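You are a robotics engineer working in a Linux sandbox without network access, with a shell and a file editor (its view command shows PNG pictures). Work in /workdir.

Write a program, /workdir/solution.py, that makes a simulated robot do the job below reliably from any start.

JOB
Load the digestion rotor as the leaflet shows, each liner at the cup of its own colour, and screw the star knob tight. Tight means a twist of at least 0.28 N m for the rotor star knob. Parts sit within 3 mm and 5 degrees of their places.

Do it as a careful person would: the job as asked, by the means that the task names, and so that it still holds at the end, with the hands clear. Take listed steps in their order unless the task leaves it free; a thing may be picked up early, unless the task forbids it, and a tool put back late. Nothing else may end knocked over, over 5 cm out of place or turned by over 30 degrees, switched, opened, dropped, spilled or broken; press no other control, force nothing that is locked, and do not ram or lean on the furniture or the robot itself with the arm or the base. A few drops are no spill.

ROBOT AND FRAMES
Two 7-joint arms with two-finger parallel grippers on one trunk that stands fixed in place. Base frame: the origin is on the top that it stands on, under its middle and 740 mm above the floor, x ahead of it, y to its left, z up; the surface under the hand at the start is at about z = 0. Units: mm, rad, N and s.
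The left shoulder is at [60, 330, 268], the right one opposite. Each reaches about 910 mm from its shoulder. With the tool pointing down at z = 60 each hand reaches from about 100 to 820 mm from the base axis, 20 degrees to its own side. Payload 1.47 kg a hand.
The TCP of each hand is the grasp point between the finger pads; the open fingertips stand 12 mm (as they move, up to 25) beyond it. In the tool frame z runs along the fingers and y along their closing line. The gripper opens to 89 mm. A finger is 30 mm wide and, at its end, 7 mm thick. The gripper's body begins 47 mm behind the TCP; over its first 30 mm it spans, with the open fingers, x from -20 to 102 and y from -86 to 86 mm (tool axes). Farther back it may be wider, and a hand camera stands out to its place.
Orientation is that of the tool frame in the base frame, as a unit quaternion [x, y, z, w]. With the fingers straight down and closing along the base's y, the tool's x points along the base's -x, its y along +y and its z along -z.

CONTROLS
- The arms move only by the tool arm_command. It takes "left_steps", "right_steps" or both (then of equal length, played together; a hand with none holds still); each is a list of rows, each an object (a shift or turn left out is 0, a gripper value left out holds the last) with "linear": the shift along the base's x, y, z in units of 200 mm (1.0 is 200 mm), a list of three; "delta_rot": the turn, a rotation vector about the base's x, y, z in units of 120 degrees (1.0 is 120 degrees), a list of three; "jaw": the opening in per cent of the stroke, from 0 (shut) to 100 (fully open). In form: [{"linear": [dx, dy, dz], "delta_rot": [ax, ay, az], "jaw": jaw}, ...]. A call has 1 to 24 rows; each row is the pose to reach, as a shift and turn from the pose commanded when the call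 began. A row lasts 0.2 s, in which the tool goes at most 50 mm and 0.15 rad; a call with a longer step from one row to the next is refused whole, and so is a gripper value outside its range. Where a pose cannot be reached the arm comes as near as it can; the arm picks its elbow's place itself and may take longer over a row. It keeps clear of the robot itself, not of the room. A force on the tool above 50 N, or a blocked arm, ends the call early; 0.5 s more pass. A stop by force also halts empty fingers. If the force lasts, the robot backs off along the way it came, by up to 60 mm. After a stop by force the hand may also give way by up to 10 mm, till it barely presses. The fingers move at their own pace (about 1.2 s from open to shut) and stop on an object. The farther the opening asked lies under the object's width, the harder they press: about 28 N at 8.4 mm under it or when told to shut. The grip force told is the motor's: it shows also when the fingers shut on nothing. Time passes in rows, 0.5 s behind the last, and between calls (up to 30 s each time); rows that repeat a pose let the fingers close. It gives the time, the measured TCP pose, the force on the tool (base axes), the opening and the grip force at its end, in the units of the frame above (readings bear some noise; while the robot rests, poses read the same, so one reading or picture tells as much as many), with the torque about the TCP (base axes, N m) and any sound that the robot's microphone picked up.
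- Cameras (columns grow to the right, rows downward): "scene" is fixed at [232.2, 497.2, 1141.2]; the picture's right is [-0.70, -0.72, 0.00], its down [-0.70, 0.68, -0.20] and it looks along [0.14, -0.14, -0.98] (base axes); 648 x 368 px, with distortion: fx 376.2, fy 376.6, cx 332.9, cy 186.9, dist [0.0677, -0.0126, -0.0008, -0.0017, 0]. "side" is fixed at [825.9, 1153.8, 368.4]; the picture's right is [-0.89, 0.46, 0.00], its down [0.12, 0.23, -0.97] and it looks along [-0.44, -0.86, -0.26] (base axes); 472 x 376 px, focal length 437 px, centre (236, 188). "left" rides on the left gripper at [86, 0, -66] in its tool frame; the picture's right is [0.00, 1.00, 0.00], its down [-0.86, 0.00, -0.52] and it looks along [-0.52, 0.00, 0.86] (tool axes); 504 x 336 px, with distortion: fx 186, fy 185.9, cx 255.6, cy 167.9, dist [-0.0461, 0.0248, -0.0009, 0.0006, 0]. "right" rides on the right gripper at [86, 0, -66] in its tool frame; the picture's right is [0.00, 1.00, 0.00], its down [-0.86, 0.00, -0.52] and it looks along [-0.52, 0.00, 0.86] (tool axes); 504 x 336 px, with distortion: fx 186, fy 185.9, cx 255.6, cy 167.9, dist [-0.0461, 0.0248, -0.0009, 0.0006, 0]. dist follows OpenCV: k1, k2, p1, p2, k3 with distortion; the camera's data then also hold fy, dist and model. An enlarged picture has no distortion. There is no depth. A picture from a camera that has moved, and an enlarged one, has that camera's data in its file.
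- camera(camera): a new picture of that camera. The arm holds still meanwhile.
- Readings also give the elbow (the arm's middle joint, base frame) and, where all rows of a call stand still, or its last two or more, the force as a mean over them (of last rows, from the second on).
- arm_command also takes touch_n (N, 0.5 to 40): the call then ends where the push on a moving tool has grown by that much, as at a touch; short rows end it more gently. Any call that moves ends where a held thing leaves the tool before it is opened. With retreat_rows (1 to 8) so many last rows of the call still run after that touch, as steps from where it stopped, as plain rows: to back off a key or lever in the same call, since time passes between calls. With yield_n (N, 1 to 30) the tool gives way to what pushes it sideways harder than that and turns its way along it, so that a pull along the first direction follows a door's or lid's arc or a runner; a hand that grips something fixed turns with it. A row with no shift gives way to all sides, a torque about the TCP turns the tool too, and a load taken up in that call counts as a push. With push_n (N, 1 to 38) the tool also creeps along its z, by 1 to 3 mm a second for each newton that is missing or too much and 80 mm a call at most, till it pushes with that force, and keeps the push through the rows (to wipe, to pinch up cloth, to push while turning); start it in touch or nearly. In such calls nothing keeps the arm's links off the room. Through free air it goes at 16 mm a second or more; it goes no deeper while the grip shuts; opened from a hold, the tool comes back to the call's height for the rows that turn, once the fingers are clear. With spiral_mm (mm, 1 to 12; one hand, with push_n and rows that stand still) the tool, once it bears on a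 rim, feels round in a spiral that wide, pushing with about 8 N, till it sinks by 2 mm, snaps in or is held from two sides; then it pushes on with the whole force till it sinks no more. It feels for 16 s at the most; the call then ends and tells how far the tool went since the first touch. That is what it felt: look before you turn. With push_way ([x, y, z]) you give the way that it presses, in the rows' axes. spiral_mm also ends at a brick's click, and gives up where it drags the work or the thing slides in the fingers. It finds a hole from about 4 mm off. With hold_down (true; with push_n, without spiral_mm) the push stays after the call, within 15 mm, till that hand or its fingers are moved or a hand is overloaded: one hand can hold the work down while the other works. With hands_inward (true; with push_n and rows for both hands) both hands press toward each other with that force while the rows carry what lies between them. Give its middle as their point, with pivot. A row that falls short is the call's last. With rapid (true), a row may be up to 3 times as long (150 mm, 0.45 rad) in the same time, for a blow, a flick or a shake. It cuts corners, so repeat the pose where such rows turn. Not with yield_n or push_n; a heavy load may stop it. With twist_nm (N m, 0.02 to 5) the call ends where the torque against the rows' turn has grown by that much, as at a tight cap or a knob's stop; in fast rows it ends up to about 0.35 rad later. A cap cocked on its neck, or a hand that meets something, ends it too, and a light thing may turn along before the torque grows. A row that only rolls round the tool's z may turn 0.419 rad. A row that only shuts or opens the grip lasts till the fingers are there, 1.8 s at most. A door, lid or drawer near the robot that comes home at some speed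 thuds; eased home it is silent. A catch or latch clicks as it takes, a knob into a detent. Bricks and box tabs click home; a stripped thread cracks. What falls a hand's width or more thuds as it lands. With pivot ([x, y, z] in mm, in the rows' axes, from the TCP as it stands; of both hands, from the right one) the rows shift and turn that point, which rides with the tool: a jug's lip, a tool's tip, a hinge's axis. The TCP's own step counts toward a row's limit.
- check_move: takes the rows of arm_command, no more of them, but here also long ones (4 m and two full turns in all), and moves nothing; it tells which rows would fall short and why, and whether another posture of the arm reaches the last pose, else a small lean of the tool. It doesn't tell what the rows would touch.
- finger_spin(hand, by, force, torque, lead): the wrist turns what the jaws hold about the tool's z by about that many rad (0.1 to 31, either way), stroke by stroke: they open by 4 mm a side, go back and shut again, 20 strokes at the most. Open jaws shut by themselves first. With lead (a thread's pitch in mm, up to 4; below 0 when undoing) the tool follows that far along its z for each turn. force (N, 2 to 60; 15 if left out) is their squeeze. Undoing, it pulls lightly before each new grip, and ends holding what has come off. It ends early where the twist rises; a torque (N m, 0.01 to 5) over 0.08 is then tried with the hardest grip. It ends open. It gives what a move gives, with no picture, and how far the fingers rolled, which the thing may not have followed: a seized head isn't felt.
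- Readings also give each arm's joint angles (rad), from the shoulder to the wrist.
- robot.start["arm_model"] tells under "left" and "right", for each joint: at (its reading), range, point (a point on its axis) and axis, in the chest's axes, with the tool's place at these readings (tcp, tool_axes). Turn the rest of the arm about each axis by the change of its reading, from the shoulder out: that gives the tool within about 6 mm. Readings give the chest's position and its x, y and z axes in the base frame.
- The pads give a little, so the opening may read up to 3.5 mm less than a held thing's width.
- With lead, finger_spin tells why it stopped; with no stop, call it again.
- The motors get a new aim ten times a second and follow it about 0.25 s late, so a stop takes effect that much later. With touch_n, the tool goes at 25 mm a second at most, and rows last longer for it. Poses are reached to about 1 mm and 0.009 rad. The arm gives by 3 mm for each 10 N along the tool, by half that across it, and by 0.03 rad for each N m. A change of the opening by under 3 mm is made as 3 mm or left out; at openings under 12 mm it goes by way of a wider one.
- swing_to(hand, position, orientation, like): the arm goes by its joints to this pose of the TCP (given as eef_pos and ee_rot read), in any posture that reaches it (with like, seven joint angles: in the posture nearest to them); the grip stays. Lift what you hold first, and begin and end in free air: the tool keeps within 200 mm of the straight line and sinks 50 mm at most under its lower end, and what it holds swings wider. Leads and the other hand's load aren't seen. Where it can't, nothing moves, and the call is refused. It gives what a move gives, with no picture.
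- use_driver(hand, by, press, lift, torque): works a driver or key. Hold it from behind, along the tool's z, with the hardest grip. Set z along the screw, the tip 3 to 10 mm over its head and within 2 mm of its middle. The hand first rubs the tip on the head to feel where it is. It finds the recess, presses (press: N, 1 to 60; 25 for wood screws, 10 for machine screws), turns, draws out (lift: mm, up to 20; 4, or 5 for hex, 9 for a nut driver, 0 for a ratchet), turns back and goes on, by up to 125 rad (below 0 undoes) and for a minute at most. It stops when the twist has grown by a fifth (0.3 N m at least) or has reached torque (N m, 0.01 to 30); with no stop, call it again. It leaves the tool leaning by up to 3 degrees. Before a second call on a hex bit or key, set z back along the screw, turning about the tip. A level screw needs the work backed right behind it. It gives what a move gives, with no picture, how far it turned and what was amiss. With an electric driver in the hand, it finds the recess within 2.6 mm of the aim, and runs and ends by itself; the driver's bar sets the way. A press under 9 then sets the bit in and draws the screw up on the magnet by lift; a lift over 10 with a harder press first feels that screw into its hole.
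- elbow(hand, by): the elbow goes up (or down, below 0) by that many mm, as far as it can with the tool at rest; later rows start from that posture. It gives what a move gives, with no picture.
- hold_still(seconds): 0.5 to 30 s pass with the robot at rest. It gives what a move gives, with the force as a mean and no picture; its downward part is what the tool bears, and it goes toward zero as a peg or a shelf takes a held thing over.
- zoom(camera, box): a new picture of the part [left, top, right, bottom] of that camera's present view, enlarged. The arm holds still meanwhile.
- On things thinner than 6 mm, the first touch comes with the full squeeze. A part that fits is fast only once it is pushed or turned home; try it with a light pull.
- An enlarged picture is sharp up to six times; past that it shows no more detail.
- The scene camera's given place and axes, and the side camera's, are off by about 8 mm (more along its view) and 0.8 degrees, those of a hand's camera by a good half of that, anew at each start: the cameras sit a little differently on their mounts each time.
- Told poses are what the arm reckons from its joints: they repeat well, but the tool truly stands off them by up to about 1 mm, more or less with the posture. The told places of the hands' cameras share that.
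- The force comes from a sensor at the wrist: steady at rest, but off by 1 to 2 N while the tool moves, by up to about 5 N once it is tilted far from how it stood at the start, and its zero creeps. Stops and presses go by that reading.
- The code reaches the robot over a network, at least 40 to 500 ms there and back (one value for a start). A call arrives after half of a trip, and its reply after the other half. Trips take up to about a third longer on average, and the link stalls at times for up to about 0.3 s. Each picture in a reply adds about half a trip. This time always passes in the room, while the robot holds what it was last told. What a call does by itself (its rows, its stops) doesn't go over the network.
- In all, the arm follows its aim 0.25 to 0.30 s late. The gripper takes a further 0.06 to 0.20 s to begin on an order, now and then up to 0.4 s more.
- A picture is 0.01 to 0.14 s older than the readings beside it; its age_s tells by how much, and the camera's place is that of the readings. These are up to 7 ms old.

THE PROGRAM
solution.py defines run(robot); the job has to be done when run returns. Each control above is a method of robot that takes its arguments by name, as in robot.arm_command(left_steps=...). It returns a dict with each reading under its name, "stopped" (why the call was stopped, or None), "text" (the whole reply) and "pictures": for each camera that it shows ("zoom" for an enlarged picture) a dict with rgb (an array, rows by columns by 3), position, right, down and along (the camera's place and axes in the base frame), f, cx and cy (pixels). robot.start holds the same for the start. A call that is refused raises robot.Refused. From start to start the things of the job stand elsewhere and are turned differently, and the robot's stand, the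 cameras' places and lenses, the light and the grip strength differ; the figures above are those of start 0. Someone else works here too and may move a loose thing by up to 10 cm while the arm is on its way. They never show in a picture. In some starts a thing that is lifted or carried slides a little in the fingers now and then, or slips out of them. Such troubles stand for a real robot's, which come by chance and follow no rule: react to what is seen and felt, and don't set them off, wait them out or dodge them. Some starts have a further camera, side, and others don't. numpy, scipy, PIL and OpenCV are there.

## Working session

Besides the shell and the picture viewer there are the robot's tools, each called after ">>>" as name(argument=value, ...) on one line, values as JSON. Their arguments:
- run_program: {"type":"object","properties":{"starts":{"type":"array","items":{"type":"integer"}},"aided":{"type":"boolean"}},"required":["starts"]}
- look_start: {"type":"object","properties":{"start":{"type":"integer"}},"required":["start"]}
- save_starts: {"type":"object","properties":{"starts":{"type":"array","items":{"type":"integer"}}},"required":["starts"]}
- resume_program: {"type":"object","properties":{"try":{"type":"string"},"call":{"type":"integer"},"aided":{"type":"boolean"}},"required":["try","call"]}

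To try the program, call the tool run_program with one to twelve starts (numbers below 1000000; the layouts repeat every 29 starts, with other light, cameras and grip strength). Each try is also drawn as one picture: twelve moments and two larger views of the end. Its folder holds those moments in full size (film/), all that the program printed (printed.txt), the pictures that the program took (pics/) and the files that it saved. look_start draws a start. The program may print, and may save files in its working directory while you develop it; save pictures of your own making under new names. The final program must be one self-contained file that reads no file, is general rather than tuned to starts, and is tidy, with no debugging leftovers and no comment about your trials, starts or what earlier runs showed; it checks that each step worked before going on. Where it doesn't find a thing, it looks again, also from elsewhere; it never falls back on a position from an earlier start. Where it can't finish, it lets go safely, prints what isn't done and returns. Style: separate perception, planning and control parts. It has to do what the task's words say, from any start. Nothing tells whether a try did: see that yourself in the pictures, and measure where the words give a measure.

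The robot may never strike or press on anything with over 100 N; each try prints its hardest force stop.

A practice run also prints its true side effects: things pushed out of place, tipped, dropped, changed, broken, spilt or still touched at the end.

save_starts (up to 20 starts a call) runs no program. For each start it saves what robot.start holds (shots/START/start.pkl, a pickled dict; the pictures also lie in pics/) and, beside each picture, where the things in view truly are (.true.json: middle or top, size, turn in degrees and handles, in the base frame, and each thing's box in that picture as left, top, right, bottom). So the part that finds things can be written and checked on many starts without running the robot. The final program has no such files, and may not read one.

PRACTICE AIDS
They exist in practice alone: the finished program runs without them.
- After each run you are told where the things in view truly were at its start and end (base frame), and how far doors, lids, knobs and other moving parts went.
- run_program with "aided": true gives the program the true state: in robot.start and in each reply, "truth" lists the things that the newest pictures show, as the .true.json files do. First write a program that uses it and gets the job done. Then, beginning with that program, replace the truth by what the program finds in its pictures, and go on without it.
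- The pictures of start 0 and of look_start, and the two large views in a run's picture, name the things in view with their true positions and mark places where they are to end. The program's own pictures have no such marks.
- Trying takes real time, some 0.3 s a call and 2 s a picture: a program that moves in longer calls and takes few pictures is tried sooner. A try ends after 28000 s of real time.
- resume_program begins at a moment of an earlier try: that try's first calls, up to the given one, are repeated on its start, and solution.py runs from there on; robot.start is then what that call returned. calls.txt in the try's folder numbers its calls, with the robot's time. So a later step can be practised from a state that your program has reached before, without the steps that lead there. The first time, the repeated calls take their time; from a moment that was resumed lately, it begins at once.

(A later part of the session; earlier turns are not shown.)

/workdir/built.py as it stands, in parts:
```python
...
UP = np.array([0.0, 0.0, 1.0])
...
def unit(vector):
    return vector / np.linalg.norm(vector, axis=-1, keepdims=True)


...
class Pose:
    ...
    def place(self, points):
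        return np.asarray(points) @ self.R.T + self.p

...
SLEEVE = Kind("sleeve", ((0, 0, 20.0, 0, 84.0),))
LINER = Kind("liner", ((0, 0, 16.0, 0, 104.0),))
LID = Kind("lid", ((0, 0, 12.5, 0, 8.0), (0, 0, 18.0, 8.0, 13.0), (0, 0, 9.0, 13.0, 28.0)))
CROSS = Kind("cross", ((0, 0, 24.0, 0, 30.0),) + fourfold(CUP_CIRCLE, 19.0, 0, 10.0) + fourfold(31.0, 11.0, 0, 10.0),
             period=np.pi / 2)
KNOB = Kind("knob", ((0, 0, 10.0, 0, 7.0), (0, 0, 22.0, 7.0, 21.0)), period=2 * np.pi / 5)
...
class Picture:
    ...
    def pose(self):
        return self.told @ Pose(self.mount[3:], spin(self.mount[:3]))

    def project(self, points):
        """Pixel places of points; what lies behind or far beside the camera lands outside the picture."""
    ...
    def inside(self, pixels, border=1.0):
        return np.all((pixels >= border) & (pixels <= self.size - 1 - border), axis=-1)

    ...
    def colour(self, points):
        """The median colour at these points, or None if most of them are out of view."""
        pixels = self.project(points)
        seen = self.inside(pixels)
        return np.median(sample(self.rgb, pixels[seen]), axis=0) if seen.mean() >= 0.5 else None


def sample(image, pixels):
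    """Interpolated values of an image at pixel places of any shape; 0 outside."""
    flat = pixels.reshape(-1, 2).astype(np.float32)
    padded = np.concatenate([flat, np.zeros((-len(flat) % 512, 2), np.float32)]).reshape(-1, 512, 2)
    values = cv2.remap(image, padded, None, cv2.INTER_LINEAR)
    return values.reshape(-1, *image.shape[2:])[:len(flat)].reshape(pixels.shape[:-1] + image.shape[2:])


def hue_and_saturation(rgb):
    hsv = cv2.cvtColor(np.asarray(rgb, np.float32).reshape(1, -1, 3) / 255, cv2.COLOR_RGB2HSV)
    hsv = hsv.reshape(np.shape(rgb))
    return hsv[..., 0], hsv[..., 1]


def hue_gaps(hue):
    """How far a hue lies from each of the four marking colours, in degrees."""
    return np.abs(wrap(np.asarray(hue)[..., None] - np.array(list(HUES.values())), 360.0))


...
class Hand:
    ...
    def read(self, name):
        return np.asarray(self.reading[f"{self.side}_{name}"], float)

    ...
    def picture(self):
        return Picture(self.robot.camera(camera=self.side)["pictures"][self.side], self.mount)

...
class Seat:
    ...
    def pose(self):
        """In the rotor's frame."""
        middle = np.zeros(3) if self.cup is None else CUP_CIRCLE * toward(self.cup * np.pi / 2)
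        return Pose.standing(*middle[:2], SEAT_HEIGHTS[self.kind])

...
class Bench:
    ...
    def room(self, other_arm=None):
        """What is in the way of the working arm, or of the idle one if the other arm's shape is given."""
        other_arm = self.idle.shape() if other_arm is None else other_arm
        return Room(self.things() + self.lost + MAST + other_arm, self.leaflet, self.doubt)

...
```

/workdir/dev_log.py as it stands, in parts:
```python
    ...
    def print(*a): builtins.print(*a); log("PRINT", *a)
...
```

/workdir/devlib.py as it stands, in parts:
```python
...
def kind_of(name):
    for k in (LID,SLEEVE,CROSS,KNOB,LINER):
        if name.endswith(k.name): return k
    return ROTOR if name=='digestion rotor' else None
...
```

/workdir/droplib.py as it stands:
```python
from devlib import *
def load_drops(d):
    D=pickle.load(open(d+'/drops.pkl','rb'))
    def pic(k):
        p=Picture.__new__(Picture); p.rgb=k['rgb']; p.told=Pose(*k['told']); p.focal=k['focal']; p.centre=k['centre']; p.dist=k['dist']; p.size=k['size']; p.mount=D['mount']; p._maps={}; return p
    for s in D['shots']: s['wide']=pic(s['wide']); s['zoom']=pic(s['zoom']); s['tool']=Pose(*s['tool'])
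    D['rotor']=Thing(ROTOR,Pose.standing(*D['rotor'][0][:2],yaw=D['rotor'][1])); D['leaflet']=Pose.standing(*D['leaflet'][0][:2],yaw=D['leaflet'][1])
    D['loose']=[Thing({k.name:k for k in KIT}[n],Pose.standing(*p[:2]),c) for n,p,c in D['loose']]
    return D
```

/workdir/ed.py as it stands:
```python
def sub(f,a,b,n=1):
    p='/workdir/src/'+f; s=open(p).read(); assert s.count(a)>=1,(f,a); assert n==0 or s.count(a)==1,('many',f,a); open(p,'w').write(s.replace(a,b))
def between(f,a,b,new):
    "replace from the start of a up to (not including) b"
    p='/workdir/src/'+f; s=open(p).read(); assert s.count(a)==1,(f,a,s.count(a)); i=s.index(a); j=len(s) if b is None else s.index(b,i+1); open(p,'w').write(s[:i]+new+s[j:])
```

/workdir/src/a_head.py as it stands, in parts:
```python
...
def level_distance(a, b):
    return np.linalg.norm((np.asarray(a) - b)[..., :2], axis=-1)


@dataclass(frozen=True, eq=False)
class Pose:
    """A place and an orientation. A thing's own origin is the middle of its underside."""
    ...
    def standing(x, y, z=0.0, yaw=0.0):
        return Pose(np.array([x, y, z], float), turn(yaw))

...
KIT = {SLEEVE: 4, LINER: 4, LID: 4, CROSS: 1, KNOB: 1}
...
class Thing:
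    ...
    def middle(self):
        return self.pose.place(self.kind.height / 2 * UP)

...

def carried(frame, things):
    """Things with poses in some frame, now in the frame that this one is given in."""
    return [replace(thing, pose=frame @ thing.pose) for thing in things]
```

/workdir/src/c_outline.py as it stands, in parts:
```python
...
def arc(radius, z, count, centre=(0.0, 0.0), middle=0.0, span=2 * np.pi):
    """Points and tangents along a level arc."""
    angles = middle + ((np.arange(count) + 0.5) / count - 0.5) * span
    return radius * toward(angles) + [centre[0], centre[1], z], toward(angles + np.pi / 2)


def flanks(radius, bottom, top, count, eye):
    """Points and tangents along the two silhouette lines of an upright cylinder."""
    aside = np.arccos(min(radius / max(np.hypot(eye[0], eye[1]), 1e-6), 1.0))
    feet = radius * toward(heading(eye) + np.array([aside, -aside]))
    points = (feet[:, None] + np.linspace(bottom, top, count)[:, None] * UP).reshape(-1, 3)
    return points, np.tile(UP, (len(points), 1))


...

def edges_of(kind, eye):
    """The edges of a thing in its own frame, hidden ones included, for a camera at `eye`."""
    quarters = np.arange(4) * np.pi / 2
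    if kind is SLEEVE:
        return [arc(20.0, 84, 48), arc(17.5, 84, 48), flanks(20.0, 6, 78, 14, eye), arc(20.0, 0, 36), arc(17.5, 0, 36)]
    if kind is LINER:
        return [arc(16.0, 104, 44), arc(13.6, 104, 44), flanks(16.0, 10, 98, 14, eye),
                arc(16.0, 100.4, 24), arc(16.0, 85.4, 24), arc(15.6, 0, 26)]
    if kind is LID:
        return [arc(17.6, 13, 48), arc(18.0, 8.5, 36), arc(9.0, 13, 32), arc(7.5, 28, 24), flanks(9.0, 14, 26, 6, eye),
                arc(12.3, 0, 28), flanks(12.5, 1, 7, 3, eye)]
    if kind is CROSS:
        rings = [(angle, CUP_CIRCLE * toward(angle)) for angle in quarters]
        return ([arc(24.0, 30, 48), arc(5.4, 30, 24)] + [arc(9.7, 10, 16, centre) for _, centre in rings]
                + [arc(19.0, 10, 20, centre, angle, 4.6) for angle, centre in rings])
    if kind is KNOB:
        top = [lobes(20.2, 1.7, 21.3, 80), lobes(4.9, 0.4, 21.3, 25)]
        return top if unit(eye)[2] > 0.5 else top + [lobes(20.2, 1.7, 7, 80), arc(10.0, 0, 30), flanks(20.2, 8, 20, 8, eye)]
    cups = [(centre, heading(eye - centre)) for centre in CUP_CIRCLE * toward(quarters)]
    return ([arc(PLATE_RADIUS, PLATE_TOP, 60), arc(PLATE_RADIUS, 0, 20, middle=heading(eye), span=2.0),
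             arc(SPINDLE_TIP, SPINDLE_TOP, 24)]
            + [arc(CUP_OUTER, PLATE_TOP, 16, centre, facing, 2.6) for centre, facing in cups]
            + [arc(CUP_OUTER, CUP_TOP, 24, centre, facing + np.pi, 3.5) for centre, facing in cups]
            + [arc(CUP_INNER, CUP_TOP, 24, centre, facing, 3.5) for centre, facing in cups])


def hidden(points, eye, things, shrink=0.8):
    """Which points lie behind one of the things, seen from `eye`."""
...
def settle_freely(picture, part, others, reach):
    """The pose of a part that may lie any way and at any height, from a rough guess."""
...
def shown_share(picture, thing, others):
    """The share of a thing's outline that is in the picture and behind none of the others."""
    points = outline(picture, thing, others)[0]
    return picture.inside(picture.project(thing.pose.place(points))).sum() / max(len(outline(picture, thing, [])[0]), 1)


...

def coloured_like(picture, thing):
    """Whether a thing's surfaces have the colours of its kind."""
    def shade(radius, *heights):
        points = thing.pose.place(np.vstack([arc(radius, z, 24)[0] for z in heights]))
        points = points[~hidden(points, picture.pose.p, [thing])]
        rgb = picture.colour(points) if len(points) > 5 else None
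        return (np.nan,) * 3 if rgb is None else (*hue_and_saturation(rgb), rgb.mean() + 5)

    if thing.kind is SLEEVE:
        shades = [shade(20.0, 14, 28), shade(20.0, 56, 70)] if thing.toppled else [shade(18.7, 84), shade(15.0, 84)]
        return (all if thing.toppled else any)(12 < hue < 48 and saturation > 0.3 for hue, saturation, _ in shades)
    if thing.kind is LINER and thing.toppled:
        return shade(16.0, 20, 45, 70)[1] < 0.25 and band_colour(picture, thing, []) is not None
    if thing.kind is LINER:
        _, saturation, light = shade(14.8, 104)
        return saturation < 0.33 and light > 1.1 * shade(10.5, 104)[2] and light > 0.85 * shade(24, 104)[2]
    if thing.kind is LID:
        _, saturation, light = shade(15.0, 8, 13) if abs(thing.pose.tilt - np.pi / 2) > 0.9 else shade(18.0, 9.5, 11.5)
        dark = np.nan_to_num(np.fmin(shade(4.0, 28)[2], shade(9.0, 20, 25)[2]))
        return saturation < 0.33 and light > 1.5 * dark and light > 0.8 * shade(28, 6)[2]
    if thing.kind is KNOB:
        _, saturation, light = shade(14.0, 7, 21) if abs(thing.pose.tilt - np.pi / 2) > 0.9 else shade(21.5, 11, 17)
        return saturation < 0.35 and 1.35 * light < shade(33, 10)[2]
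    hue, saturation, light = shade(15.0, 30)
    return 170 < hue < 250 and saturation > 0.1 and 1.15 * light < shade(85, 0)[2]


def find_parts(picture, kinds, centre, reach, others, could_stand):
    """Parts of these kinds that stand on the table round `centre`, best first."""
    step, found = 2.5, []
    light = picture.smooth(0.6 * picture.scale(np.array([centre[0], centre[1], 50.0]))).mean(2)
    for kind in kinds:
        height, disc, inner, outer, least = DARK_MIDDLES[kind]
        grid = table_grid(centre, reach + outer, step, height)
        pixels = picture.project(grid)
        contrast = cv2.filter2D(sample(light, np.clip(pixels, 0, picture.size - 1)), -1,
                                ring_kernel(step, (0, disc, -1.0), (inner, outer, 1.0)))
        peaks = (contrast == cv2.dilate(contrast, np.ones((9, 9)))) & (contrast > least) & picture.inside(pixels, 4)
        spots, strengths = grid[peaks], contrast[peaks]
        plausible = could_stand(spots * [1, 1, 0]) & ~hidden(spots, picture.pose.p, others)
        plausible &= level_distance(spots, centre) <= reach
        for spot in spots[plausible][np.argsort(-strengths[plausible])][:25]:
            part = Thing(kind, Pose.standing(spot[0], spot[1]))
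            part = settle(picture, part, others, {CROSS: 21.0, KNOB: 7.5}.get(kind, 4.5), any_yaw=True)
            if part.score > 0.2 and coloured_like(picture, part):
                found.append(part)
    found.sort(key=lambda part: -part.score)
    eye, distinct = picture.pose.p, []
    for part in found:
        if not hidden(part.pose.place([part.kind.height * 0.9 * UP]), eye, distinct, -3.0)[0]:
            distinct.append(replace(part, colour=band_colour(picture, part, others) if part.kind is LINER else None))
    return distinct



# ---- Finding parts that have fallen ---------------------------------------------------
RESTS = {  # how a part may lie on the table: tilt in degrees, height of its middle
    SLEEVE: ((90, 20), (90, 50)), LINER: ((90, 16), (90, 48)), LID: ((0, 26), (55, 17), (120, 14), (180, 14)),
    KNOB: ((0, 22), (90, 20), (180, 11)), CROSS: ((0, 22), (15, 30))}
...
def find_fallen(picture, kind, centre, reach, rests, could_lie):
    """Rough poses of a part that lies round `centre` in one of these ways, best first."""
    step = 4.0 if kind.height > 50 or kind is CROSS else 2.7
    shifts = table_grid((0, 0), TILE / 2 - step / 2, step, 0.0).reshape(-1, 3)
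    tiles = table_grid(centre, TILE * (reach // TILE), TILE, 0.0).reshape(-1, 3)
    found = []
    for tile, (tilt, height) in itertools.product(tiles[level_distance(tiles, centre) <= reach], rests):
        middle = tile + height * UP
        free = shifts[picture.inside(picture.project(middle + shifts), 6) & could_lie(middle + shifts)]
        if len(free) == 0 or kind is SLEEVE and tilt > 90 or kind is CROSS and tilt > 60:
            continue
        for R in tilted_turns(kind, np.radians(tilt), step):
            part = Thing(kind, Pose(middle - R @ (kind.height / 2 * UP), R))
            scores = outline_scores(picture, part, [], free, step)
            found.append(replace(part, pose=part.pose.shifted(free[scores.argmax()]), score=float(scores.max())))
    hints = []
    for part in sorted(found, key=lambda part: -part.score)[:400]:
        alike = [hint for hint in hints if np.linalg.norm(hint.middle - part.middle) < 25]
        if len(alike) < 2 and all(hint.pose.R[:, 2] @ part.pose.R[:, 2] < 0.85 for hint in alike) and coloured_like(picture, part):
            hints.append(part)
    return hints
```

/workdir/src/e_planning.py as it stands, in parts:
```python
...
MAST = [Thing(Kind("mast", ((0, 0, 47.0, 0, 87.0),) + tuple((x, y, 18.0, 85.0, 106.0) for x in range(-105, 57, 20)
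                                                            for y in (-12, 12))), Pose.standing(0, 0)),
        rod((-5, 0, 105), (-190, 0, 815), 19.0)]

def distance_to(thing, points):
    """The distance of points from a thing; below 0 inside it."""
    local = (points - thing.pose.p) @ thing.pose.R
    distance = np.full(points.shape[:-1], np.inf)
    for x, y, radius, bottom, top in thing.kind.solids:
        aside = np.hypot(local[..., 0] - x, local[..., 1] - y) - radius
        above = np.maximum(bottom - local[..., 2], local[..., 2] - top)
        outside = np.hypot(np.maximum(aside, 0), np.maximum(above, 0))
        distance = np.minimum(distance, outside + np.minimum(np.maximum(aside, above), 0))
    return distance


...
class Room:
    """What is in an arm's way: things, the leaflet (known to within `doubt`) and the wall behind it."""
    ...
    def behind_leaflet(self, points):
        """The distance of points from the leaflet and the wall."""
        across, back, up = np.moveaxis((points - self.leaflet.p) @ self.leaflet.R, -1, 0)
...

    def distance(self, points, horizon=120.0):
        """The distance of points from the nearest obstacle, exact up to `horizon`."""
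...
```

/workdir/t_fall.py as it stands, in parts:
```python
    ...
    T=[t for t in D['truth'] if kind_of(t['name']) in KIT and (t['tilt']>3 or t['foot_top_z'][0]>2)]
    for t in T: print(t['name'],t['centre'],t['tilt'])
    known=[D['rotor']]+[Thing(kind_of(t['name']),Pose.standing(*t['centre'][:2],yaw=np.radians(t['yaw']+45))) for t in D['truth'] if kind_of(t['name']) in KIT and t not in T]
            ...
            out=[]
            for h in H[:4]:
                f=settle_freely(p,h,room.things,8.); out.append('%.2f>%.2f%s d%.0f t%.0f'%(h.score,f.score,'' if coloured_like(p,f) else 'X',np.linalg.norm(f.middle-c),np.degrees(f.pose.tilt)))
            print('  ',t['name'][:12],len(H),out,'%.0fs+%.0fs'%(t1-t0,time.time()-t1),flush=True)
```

View /workdir/view/a.png

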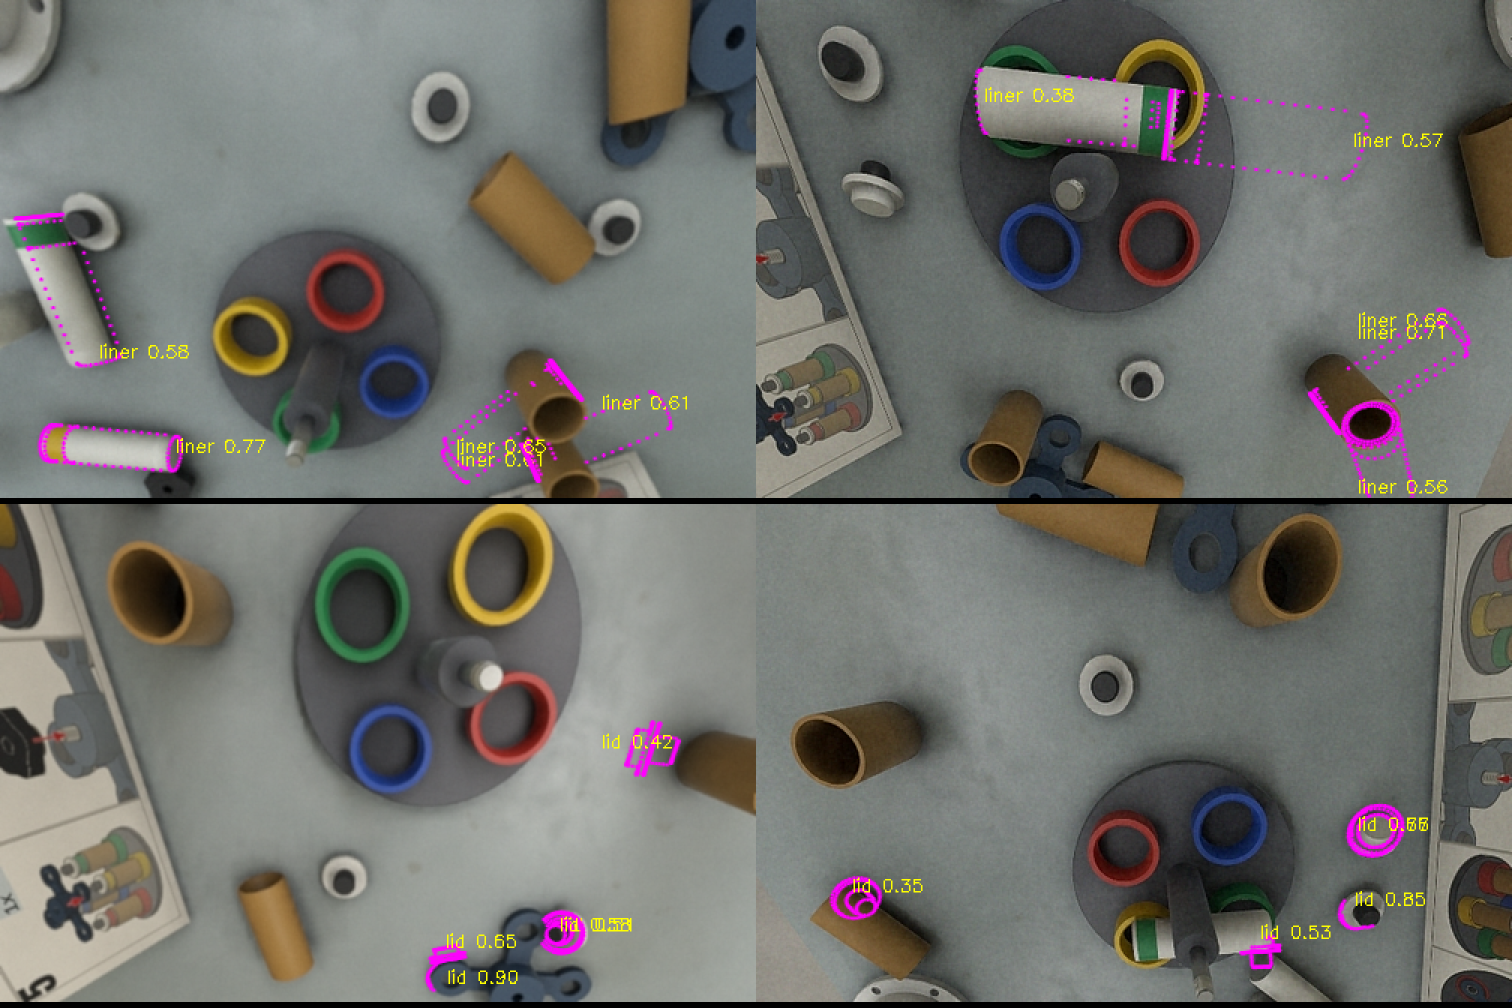

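```bash
cd /workdir && python3 - <<'EOF'
from ed import *
between('c_outline.py','def edges_of(kind, eye):','    if kind is CROSS:','''RIMS = {SLEEVE: ((20.0, 84, 50), (17.5, 84, 50), (20.0, 0, 36), (17.5, 0, 36)),   # radius, height, points
        LINER: ((16.0, 104, 46), (13.6, 104, 46), (16.0, 100.4, 24), (16.0, 85.4, 30), (15.6, 0, 36)),
        LID: ((17.6, 13, 50), (18.0, 8.5, 40), (9.0, 13, 32), (7.5, 28, 26), (12.3, 0, 36))}
FLANKS = {SLEEVE: ((20.0, 4, 80),), LINER: ((16.0, 6, 99),), LID: ((9.0, 14, 26), (12.5, 1, 7))}   # radius, bottom, top


def edges_of(kind, eye):
    """The edges of a thing in its own frame, hidden ones included, for a camera at `eye`."""
    quarters = np.arange(4) * np.pi / 2
    endwise = abs(unit(eye - kind.height / 2 * UP)[2])
    if kind in RIMS:
        spacing = (1.5 if kind is LID else 3.0) * (1 + 1.3 * endwise ** 2)
        return ([arc(radius, z, int(count * (0.35 + 0.65 * endwise))) for radius, z, count in RIMS[kind]]
                + [flanks(radius, bottom, top, int((top - bottom) / spacing) + 2, eye) for radius, bottom, top in FLANKS[kind]])
''')
between('c_outline.py','def coloured_like(picture, thing):','def find_parts','''SURFACES = {  # rings (radius, height) on a part, by their colour
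    SLEEVE: {"brown": ((20, 8), (20, 30), (20, 54), (20, 76), (18.7, 0), (18.7, 84))},
    LINER: {"white": ((16, 8), (16, 30), (16, 54), (16, 78), (8, 0)), "band": ((16, 90), (16, 96))},
    LID: {"white": ((15, 8), (15, 13), (18, 10.5), (12.5, 3), (7, 0)), "black": ((9, 19), (9, 24), (4, 28))},
    KNOB: {"black": ((14, 7), (14, 21), (6, 0), (21.5, 14))},
    CROSS: {"blue": ((15, 30), (15, 0), (24, 20))}}


def surface_match(picture, thing):
    """The share of a part's surface that has the right colour, for the colour that does worst."""
    table = np.median(picture.rgb[::8, ::8].mean(2))
    shares = []
    for name, rings in SURFACES[thing.kind].items():
        points = thing.pose.place(np.vstack([arc(radius, z, 16)[0] for radius, z in rings]))
        pixels = picture.project(points[~hidden(points, picture.pose.p, [thing], 0.2)])
        if picture.inside(pixels).sum() > 3:
            rgb = sample(picture.rgb, pixels[picture.inside(pixels)])
            (hue, saturation), light = hue_and_saturation(rgb), rgb.mean(1) / table
            right = {"brown": (12 < hue) & (hue < 44) & (saturation > 0.35), "white": (saturation < 0.25) & (light > 0.85),
                     "band": (hue_gaps(hue) < [14, 9, 25, 20]).any(1) & (saturation > 0.38), "black": light < 0.65,
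                     "blue": (170 < hue) & (hue < 250) & (saturation > 0.15) & (light < 0.9)}
            shares.append(right[name].mean())
    return min(shares, default=0.0)


def coloured_like(picture, thing):
    """Whether a thing's surfaces have the colours of its kind."""
    def shade(radius, z):
        rgb = picture.colour(thing.pose.place(arc(radius, z, 24)[0]))
        return (np.nan,) * 3 if rgb is None else (*hue_and_saturation(rgb), rgb.mean() + 5)

    if thing.toppled:
        return surface_match(picture, thing) > 0.5
    if thing.kind is SLEEVE:
        return any(12 < hue < 48 and saturation > 0.3 for hue, saturation, _ in (shade(18.7, 84), shade(15.0, 84)))
    if thing.kind is LINER:
        _, saturation, light = shade(14.8, 104)
        return saturation < 0.33 and light > 1.1 * shade(10.5, 104)[2] and light > 0.85 * shade(24, 104)[2]
    if thing.kind is LID:
        _, saturation, light = shade(15.0, 13)
        return saturation < 0.33 and light > 1.5 * shade(4.0, 28)[2] and light > 0.8 * shade(26, 0)[2]
    if thing.kind is KNOB:
        _, saturation, light = shade(12.0, 21)
        return saturation < 0.35 and 1.35 * light < shade(33, 10)[2]
    hue, saturation, light = shade(15.0, 30)
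    return 170 < hue < 250 and saturation > 0.1 and 1.15 * light < shade(85, 0)[2]


''')
between('c_outline.py','''    hints = []
    for part in sorted(found''',None,'''    found.sort(key=lambda part: -part.score)
    found = [replace(part, score=part.score * surface_match(picture, part)) for part in found[:600]]
    hints = []
    for part in sorted(found, key=lambda part: -part.score):
        alike = [hint for hint in hints if np.linalg.norm(hint.middle - part.middle) < 25]
        if part.score > 0.17 and len(alike) < 2 and all(hint.pose.R[:, 2] @ part.pose.R[:, 2] < 0.85 for hint in alike):
            hints.append(part)
    return hints
''')
sub('c_outline.py','(55, 17), (120, 14)','(53, 17), (124, 14)')
EOF
python3 - <<'EOF'
s=open('/workdir/t_fall.py').read()
s=s.replace("""out.append('%.2f>%.2f%s d%.0f t%.0f'%(h.score,f.score,'' if coloured_like(p,f) else 'X',np.linalg.norm(f.middle-c),np.degrees(f.pose.tilt)))""",
"""dd=min(np.linalg.norm(f.middle-u['centre']) for u in T if kind_of(u['name']) is kind)
                if shown_share(p,f,room.things)>0.5 and coloured_like(p,f): out.append('%s%.2f>%.2f/%.1f d%.0f t%.0f'%('*' if np.linalg.norm(f.middle-c)<25 else '',h.score,f.score,surface_match(p,f),dd,np.degrees(f.pose.tilt)))""").replace("len(H),out,'%.0fs+%.0fs'%(t1-t0,time.time()-t1)","len(H),' | '.join(out)").replace("for t in T: print(t['name'],t['centre'],t['tilt'])","").replace("for h in H[:4]","for h in H[:3]")
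open('/workdir/t_fall.py','w').write(s)
EOF
(python3 t_fall.py 1 15 > /tmp/a.txt 2>&1 &); python3 t_fall.py 3 > /tmp/b.txt 2>&1; sleep 75; cat /tmp/a.txt /tmp/b.txt
```

```text
   pressure sle 23 
   pressure sle 21 *0.54>0.80/0.7 d5 t92 | *0.53>0.83/0.7 d5 t88
   pressure sle 13 0.52>0.76/0.8 d1 t93 | 0.52>0.81/0.8 d1 t89 | *0.50>0.85/0.7 d3 t98
   yellow bande 2 *0.49>0.80/0.7 d2 t88 | *0.34>0.80/0.7 d2 t88
   yellow bande 4 *0.44>0.81/0.5 d1 t90 | 0.18>0.13/0.8 d320 t97
   yellow bande 7 *0.29>0.77/0.9 d4 t100 | 0.28>0.71/0.7 d12 t92 | 0.25>0.51/0.6 d11 t92
   green banded 4 0.44>0.81/0.5 d1 t90 | 0.18>0.13/0.8 d320 t97
   green banded 7 0.29>0.77/0.9 d4 t100 | *0.28>0.71/0.7 d12 t92 | *0.25>0.51/0.6 d11 t92
   green banded 2 *0.40>0.69/0.6 d11 t94
   pressure sle 13 *0.52>0.76/0.8 d1 t93 | *0.52>0.81/0.8 d1 t89 | 0.50>0.85/0.7 d3 t98
   pressure sle 22 *0.57>0.80/0.6 d3 t75 | *0.55>0.84/0.7 d2 t92 | 0.46>0.77/0.8 d9 t84
   pressure sle 11 0.59>0.82/0.7 d4 t89 | 0.58>0.81/0.7 d2 t97 | 0.53>0.75/0.9 d32 t111
   yellow bande 4 *0.37>0.80/0.6 d3 t88 | *0.32>0.78/0.6 d4 t91
   yellow bande 4 *0.50>0.77/0.5 d2 t91 | *0.27>0.78/0.6 d2 t89
   yellow bande 8 *0.37>0.80/0.7 d2 t88
   liner lid 15 *0.40>0.51/0.6 d17 t47 | 0.27>0.40/0.6 d70 t137 | 0.25>0.53/0.6 d43 t36
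   liner lid 12 *0.48>0.66/0.6 d3 t38 | 0.37>0.43/0.8 d78 t119 | *0.35>0.67/0.7 d3 t37
   liner lid 15 0.30>0.37/0.6 d116 t175
   pressure sle 11 *0.55>0.89/0.8 d6 t91 | *0.55>0.90/0.8 d6 t89 | *0.43>0.89/0.8 d5 t91
   pressure sle 9 *0.42>0.71/0.8 d4 t85 | *0.41>0.67/0.8 d3 t94 | *0.33>0.68/0.9 d2 t94
   pressure sle 4 *0.52>0.86/0.8 d4 t89 | *0.49>0.84/0.8 d4 t91 | *0.36>0.76/0.8 d2 t80
   pressure sle 4 0.52>0.86/0.8 d4 t89 | 0.49>0.84/0.8 d4 t91 | 0.36>0.76/0.8 d2 t80
   blue banded  4 0.50>0.77/0.5 d2 t91 | 0.27>0.78/0.6 d2 t89
   blue banded  8 0.37>0.80/0.7 d2 t88
   blue banded  7 0.49>0.83/0.8 d1 t88 | *0.44>0.84/0.8 d2 t90 | 0.42>0.83/0.8 d2 t88
   red banded l 7 *0.31>0.76/0.6 d1 t88 | *0.27>0.76/0.6 d2 t89 | 0.24>0.39/0.8 d77 t72
   red banded l 5 *0.39>0.81/0.7 d4 t94 | *0.31>0.81/0.7 d4 t94
   red banded l 5 0.56>0.87/0.8 d3 t93 | *0.32>0.82/0.6 d5 t85 | 0.22>0.51/1.0 d106 t71
   pressure sle 12 *0.36>0.83/0.7 d3 t86 | 0.27>0.34/0.5 d120 t89
   pressure sle 2 0.30>0.64/0.5 d44 t83 | *0.26>0.76/0.6 d5 t96
   pressure sle 2 *0.22>0.71/0.8 d7 t84 | *0.22>0.73/0.9 d5 t101
   pressure sle 12 *0.67>0.89/0.7 d2 t89 | *0.65>0.88/0.7 d2 t91 | *0.28>0.88/0.7 d2 t91
   pressure sle 11 *0.43>0.81/0.8 d2 t88 | *0.40>0.77/0.9 d2 t95 | *0.32>0.83/0.8 d1 t89
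   pressure sle 13 *0.54>0.82/0.8 d1 t89 | *0.53>0.81/0.8 d0 t87 | *0.39>0.81/0.8 d0 t87
   green banded 2 
   green banded 2 0.23>0.32/0.9 d102 t92 | 0.20>0.32/0.9 d102 t92
   green banded 7 0.31>0.76/0.6 d1 t88 | 0.27>0.76/0.6 d2 t89 | 0.24>0.39/0.8 d77 t72
   liner lid 8 *0.42>0.66/0.7 d5 t134
   liner lid 9 *0.42>0.77/0.5 d8 t148 | *0.34>0.68/0.5 d16 t149 | 0.26>0.41/0.7 d147 t56
   liner lid 9 *0.51>0.75/0.9 d3 t136 | *0.47>0.75/0.9 d21 t156 | 0.44>0.40/0.9 d161 t160
```

```bash
cd /workdir && python3 - <<'EOF'
from ed import *
s=open('src/e_planning.py').read(); i=s.index('def distance_to'); j=s.index('@dataclass\nclass Room'); f=s[i:j]; open('src/e_planning.py','w').write(s[:i]+s[j:])
sub('a_head.py','def carried(frame',f+'def carried(frame')
sub('c_outline.py','''        pixels = picture.project(points[~hidden(points, picture.pose.p, [thing], 0.2)])
''','''        facing = distance_to(thing, points + 2.4 * unit(points - picture.pose.p)) < -1.1
        pixels = picture.project(points[facing & ~hidden(points, picture.pose.p, [thing])])
''')
EOF
cat > t_fall2.py <<'EOF'
from droplib import *
import sys,time
ims=[]
for n,kind,target,k in ((1,SLEEVE,(434,339,20),0),(3,LINER,(319,171,52),0),(3,LINER,(319,171,52),1)):
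    D=load_drops(f'runs/020_start{n}')
    T=[t for t in D['truth'] if kind_of(t['name']) in KIT and (t['tilt']>3 or t['foot_top_z'][0]>2)]
    known=[D['rotor']]+[Thing(kind_of(t['name']),Pose.standing(*t['centre'][:2],yaw=np.radians(t['yaw']+45))) for t in D['truth'] if kind_of(t['name']) in KIT and t not in T]
    room=Room(known+MAST,D['leaflet'],6.); c=np.array(target,float)
    s=[s for s in D['shots'] if s['zoom'].inside(s['zoom'].project(c),30)][k]; p=s['zoom']; eye=p.pose.p
    could=lambda m:(room.distance(m,30.)>5)&~hidden(m,eye,room.things)&(room.behind_leaflet(np.linspace(m,eye,12)).min(0)>-6)
    H=find_fallen(p,kind,s['spot'],240,RESTS[kind],could)
    print(could(c[None]),level_distance(c,s['spot']),[(h.middle.round().tolist(),round(h.score,2),round(surface_match(p,h),2)) for h in H[:6]])
    for h in H[:4]:
        f=settle_freely(p,h,room.things,8.); print('   ',f.middle,f.score,shown_share(p,f,room.things),surface_match(p,f))
EOF
python3 t_fall2.py
```

```text
[ True] 106.55594774577344 [([430.0, 335.0, 20.0], np.float64(0.63), np.float64(0.85)), ([434.0, 339.0, 20.0], np.float64(0.63), np.float64(0.95)), ([426.0, 323.0, 50.0], np.float64(0.5), np.float64(0.75)), ([426.0, 323.0, 50.0], np.float64(0.48), np.float64(0.75)), ([434.0, 435.0, 50.0], np.float64(0.44), np.float64(1.0)), ([434.0, 431.0, 50.0], np.float64(0.44), np.float64(1.0))]
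    [435.79 342.85  11.94] 0.8336674667483458 1.0 1.0
    [434.96 340.64  16.86] 0.7978689985748143 1.0 1.0
    [434.95 340.76  16.54] 0.8193746904600248 1.0 1.0
    [434.89 340.52  17.08] 0.7945360084216158 1.0 1.0
[ True] 111.94110058419113 [([315.0, 172.0, 48.0], np.float64(0.65), np.float64(0.95)), ([239.0, 220.0, 16.0], np.float64(0.21), np.float64(1.0)), ([355.0, 100.0, 48.0], np.float64(0.19), np.float64(0.83)), ([555.0, 125.0, 48.0], np.float64(0.18), np.float64(0.86))]
    [313.44 172.57  22.33] 0.7057472799257622 0.3333333333333333 1.0
    [236.5  216.82  22.98] 0.10257223865061478 0.5 1.0
    [359.5  105.51  53.27] 0.20323859120398963 0.7387387387387387 0.8
    [555.89 123.36  48.97] 0.19840358259999533 0.7433628318584071 0.7058823529411765
[False] 111.94110058419113 [([235.0, 236.0, 16.0], np.float64(0.25), np.float64(0.9)), ([303.0, 76.0, 16.0], np.float64(0.23), np.float64(0.85)), ([255.0, 248.0, 48.0], np.float64(0.22), np.float64(0.9)), ([319.0, 92.0, 48.0], np.float64(0.21), np.float64(0.79))]
    [259.69 253.82  51.93] 0.3151625682212025 0.984251968503937 0.9
    [302.86  65.57  22.2 ] 0.31000320016984334 0.5391304347826087 0.7586206896551724
    [262.28 255.37  57.42] 0.31846483945533444 1.0 0.9
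    [331.59 114.54  77.97] 0.262976759825511 0.6260869565217392 0.7
```

```bash
cd /workdir && wc -l src/* && cat build.py ed.py dev_log.py && cat src/a_head.py
```

```text
  190 src/a_head.py
  211 src/b_perception.py
  401 src/c_outline.py
  328 src/e_planning.py
  219 src/g_control.py
  655 src/i_job.py
 2004 total
import glob,sys
def source(extra=()):
    return ''.join(open(f).read() for f in sorted(glob.glob('/workdir/src/*.py')))+''.join('\n\n'+open('/workdir/'+f).read() for f in extra)
def load():
    import types
    import os; t='/workdir/.built%d'%os.getpid(); open(t,'w').write(source()); os.replace(t,'/workdir/built.py')
    import importlib; sys.path.insert(0,'/workdir'); return importlib.import_module('built')
if __name__=='__main__':
    open('/workdir/solution.py','w').write(source(sys.argv[1:]).rstrip('\n')+'\n')
def sub(f,a,b,n=1):
    p='/workdir/src/'+f; s=open(p).read(); assert s.count(a)>=1,(f,a); assert n==0 or s.count(a)==1,('many',f,a); open(p,'w').write(s.replace(a,b))
def between(f,a,b,new):
    "replace from the start of a up to (not including) b"
    p='/workdir/src/'+f; s=open(p).read(); assert s.count(a)==1,(f,a,s.count(a)); i=s.index(a); j=len(s) if b is None else s.index(b,i+1); open(p,'w').write(s[:i]+new+s[j:])
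np.set_printoptions(precision=2, suppress=True, linewidth=200)
_N = [0]
_LOG = []
def _fmt(a):
    if isinstance(a, (float, np.floating)): return "%.2f" % a
    if isinstance(a, (list, tuple)): return "[" + " ".join(map(_fmt, a)) + "]"
    return str(a)
def log(*args):
    with open("log.txt", "a") as f: f.write(" ".join(map(_fmt, args)) + "\n")
def debug_picture(pic, ts, others, name):
    im = cv2.resize(np.ascontiguousarray(pic.rgb[..., ::-1]), None, fx=1.5, fy=1.5)
    for t in ts:
        P, _ = outline(pic, t, others)
        for u in (pic.project(t.pose.place(P)) + .5) * 1.5 - .5:
            cv2.circle(im, (int(u[0] * 8), int(u[1] * 8)), 5, (255, 0, 255), -1, cv2.LINE_AA, 3)
    _N[0] += 1
    cv2.imwrite("d%03d_%s.jpg" % (_N[0], name), im)
    log("   pic", _N[0])
_run = run
def run(robot):
    import pickle, time, builtins
    count = [0]
    class Spy:
        Refused = robot.Refused
        start = robot.start
        def __getattr__(self, name):
            def call(**k):
                count[0] += 1
                r = getattr(robot, name)(**k)
                if r.get("stopped") or name in ("finger_spin", "elbow"): log("    [call %d %s] %s" % (count[0], name, r.get("stopped")), r["text"][:300].replace("\n", " | ") if name == "finger_spin" else "")
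                return r
            return call
    global log, print
    _log = log
    def log(*a): _log("%3d" % count[0], *a)
    def print(*a): builtins.print(*a); log("PRINT", *a)
    t0 = time.time(); c0 = time.process_time()
    try: _run(Spy())
    finally: builtins.print("real %.0f s, cpu %.0f s, calls %d" % (time.time() - t0, time.process_time() - c0, count[0]))
"""Load the digestion rotor: sleeves, liners, lids, clamping cross, then the star knob.

The file has five parts: the things and their sizes, perception, planning, control, and the job.
Lengths are in mm, angles in rad, forces in N; places are in the robot's base frame.
"""
import itertools
from collections import Counter
from contextlib import suppress
from copy import copy
from dataclasses import dataclass, replace
from functools import lru_cache

import cv2
import numpy as np
from scipy.optimize import linear_sum_assignment, minimize
from scipy.spatial.transform import Rotation

# ======================================================================================
# The things and their sizes
# ======================================================================================

UP = np.array([0.0, 0.0, 1.0])
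HUES = {"red": 2.0, "yellow": 46.0, "green": 140.0, "blue": 220.0}

PLATE_RADIUS, PLATE_TOP = 90.3, 12.0
CUP_CIRCLE, CUP_OUTER, CUP_INNER, CUP_TOP = 56.15, 26.6, 22.2, 35.9
POST_RADIUS, POST_TOP = 14.0, 121.5
SPINDLE_RADIUS, SPINDLE_TIP, SPINDLE_TOP = 5.0, 4.1, 167.2
THREAD_LENGTH, THREAD_PITCH = 8.8, 1.5
LEAFLET_WIDTH, LEAFLET_LENGTH, LEAFLET_LEAN = 420.0, 300.0, np.radians(30)
WALL_BEHIND_LEAFLET = 200.0


def turn(angle):
    """The rotation matrix of a turn about the vertical."""
    c, s = np.cos(angle), np.sin(angle)
    return np.array([[c, -s, 0.0], [s, c, 0.0], [0.0, 0.0, 1.0]])


def spin(vector):
    """The rotation matrix of a rotation vector."""
    return Rotation.from_rotvec(vector).as_matrix()


def unit(vector):
    return vector / np.linalg.norm(vector, axis=-1, keepdims=True)


def turn_between(a, b):
    """The smallest rotation that takes one unit vector to another."""
    axis = np.cross(a, b)
    if np.linalg.norm(axis) < 1e-9:
        axis = np.cross(a, np.roll(a, 1) + 0.1) * 1e-9
    return spin(unit(axis) * np.arctan2(np.linalg.norm(axis), np.dot(a, b)))


def heading(vector):
    return np.arctan2(vector[..., 1], vector[..., 0])


def toward(angle):
    """Level unit vectors with these headings."""
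    return np.stack([np.cos(angle), np.sin(angle), np.zeros_like(angle)], axis=-1)


def wrap(angle, period=2 * np.pi):
    return (angle + period / 2) % period - period / 2


def level_distance(a, b):
    return np.linalg.norm((np.asarray(a) - b)[..., :2], axis=-1)


@dataclass(frozen=True, eq=False)
class Pose:
    """A place and an orientation. A thing's own origin is the middle of its underside."""
    p: np.ndarray
    R: np.ndarray

    @staticmethod
    def standing(x, y, z=0.0, yaw=0.0):
        return Pose(np.array([x, y, z], float), turn(yaw))

    def __matmul__(self, other):
        return Pose(self.p + self.R @ other.p, self.R @ other.R)

    def inverse(self):
        return Pose(-self.R.T @ self.p, self.R.T)

    def place(self, points):
        return np.asarray(points) @ self.R.T + self.p

    def shifted(self, shift):
        return Pose(self.p + shift, self.R)

    def raised(self, height):
        return self.shifted(height * UP)

    def is_near(self, other, distance, angle):
        return np.linalg.norm(self.p - other.p) < distance and np.trace(self.R.T @ other.R) > 1 + 2 * np.cos(angle)

    @property
    def yaw(self):
        return heading(self.R[:, 0])

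    @property
    def tilt(self):
        return np.arccos(np.clip(self.R[2, 2], -1, 1))


@dataclass(frozen=True, eq=False)
class Kind:
    """What all things of one kind share."""
    name: str
    solids: tuple        # upright cylinders: x, y, radius, bottom, top
    period: float = 0.0  # the turn after which it looks the same; 0 for a round thing

    @property
    def height(self):
        return max(solid[4] for solid in self.solids)

    @property
    def radius(self):
        return max(np.hypot(solid[0], solid[1]) + solid[2] for solid in self.solids)


def fourfold(distance, radius, bottom, top):
    return tuple((x, y, radius, bottom, top) for x, y, _ in distance * toward(np.arange(4) * np.pi / 2))


SLEEVE = Kind("sleeve", ((0, 0, 20.0, 0, 84.0),))
LINER = Kind("liner", ((0, 0, 16.0, 0, 104.0),))
LID = Kind("lid", ((0, 0, 12.5, 0, 8.0), (0, 0, 18.0, 8.0, 13.0), (0, 0, 9.0, 13.0, 28.0)))
CROSS = Kind("cross", ((0, 0, 24.0, 0, 30.0),) + fourfold(CUP_CIRCLE, 19.0, 0, 10.0) + fourfold(31.0, 11.0, 0, 10.0),
             period=np.pi / 2)
KNOB = Kind("knob", ((0, 0, 10.0, 0, 7.0), (0, 0, 22.0, 7.0, 21.0)), period=2 * np.pi / 5)
ROTOR = Kind("rotor", ((0, 0, PLATE_RADIUS, 0, PLATE_TOP), (0, 0, POST_RADIUS, 0, POST_TOP),
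                       (0, 0, SPINDLE_RADIUS, 0, SPINDLE_TOP)) + fourfold(CUP_CIRCLE, CUP_OUTER, 0, CUP_TOP),
             period=np.pi / 2)
KIT = {SLEEVE: 4, LINER: 4, LID: 4, CROSS: 1, KNOB: 1}


@dataclass(eq=False)
class Thing:
    kind: Kind
    pose: Pose
    colour: str = None
    score: float = 0.0

    @property
    def top(self):
        return self.pose.place(self.kind.height * UP)

    @property
    def middle(self):
        return self.pose.place(self.kind.height / 2 * UP)

    @property
    def stands(self):
        """Whether it stands upright on the table."""
        return self.pose.tilt < 0.01 and abs(self.pose.p[2]) < 2.0

    @property
    def toppled(self):
        return self.pose.tilt > 0.6

    @property
    def ball(self):
        """The middle and radius of a ball round the thing."""
        bottom = min(solid[3] for solid in self.kind.solids)
        half = (self.kind.height - bottom) / 2
        return self.pose.place((bottom + half) * UP), np.hypot(half, self.kind.radius)


def distance_to(thing, points):
    """The distance of points from a thing; below 0 inside it."""
    local = (points - thing.pose.p) @ thing.pose.R
    distance = np.full(points.shape[:-1], np.inf)
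    for x, y, radius, bottom, top in thing.kind.solids:
        aside = np.hypot(local[..., 0] - x, local[..., 1] - y) - radius
        above = np.maximum(bottom - local[..., 2], local[..., 2] - top)
        outside = np.hypot(np.maximum(aside, 0), np.maximum(above, 0))
        distance = np.minimum(distance, outside + np.minimum(np.maximum(aside, above), 0))
    return distance


def carried(frame, things):
    """Things with poses in some frame, now in the frame that this one is given in."""
    return [replace(thing, pose=frame @ thing.pose) for thing in things]
```

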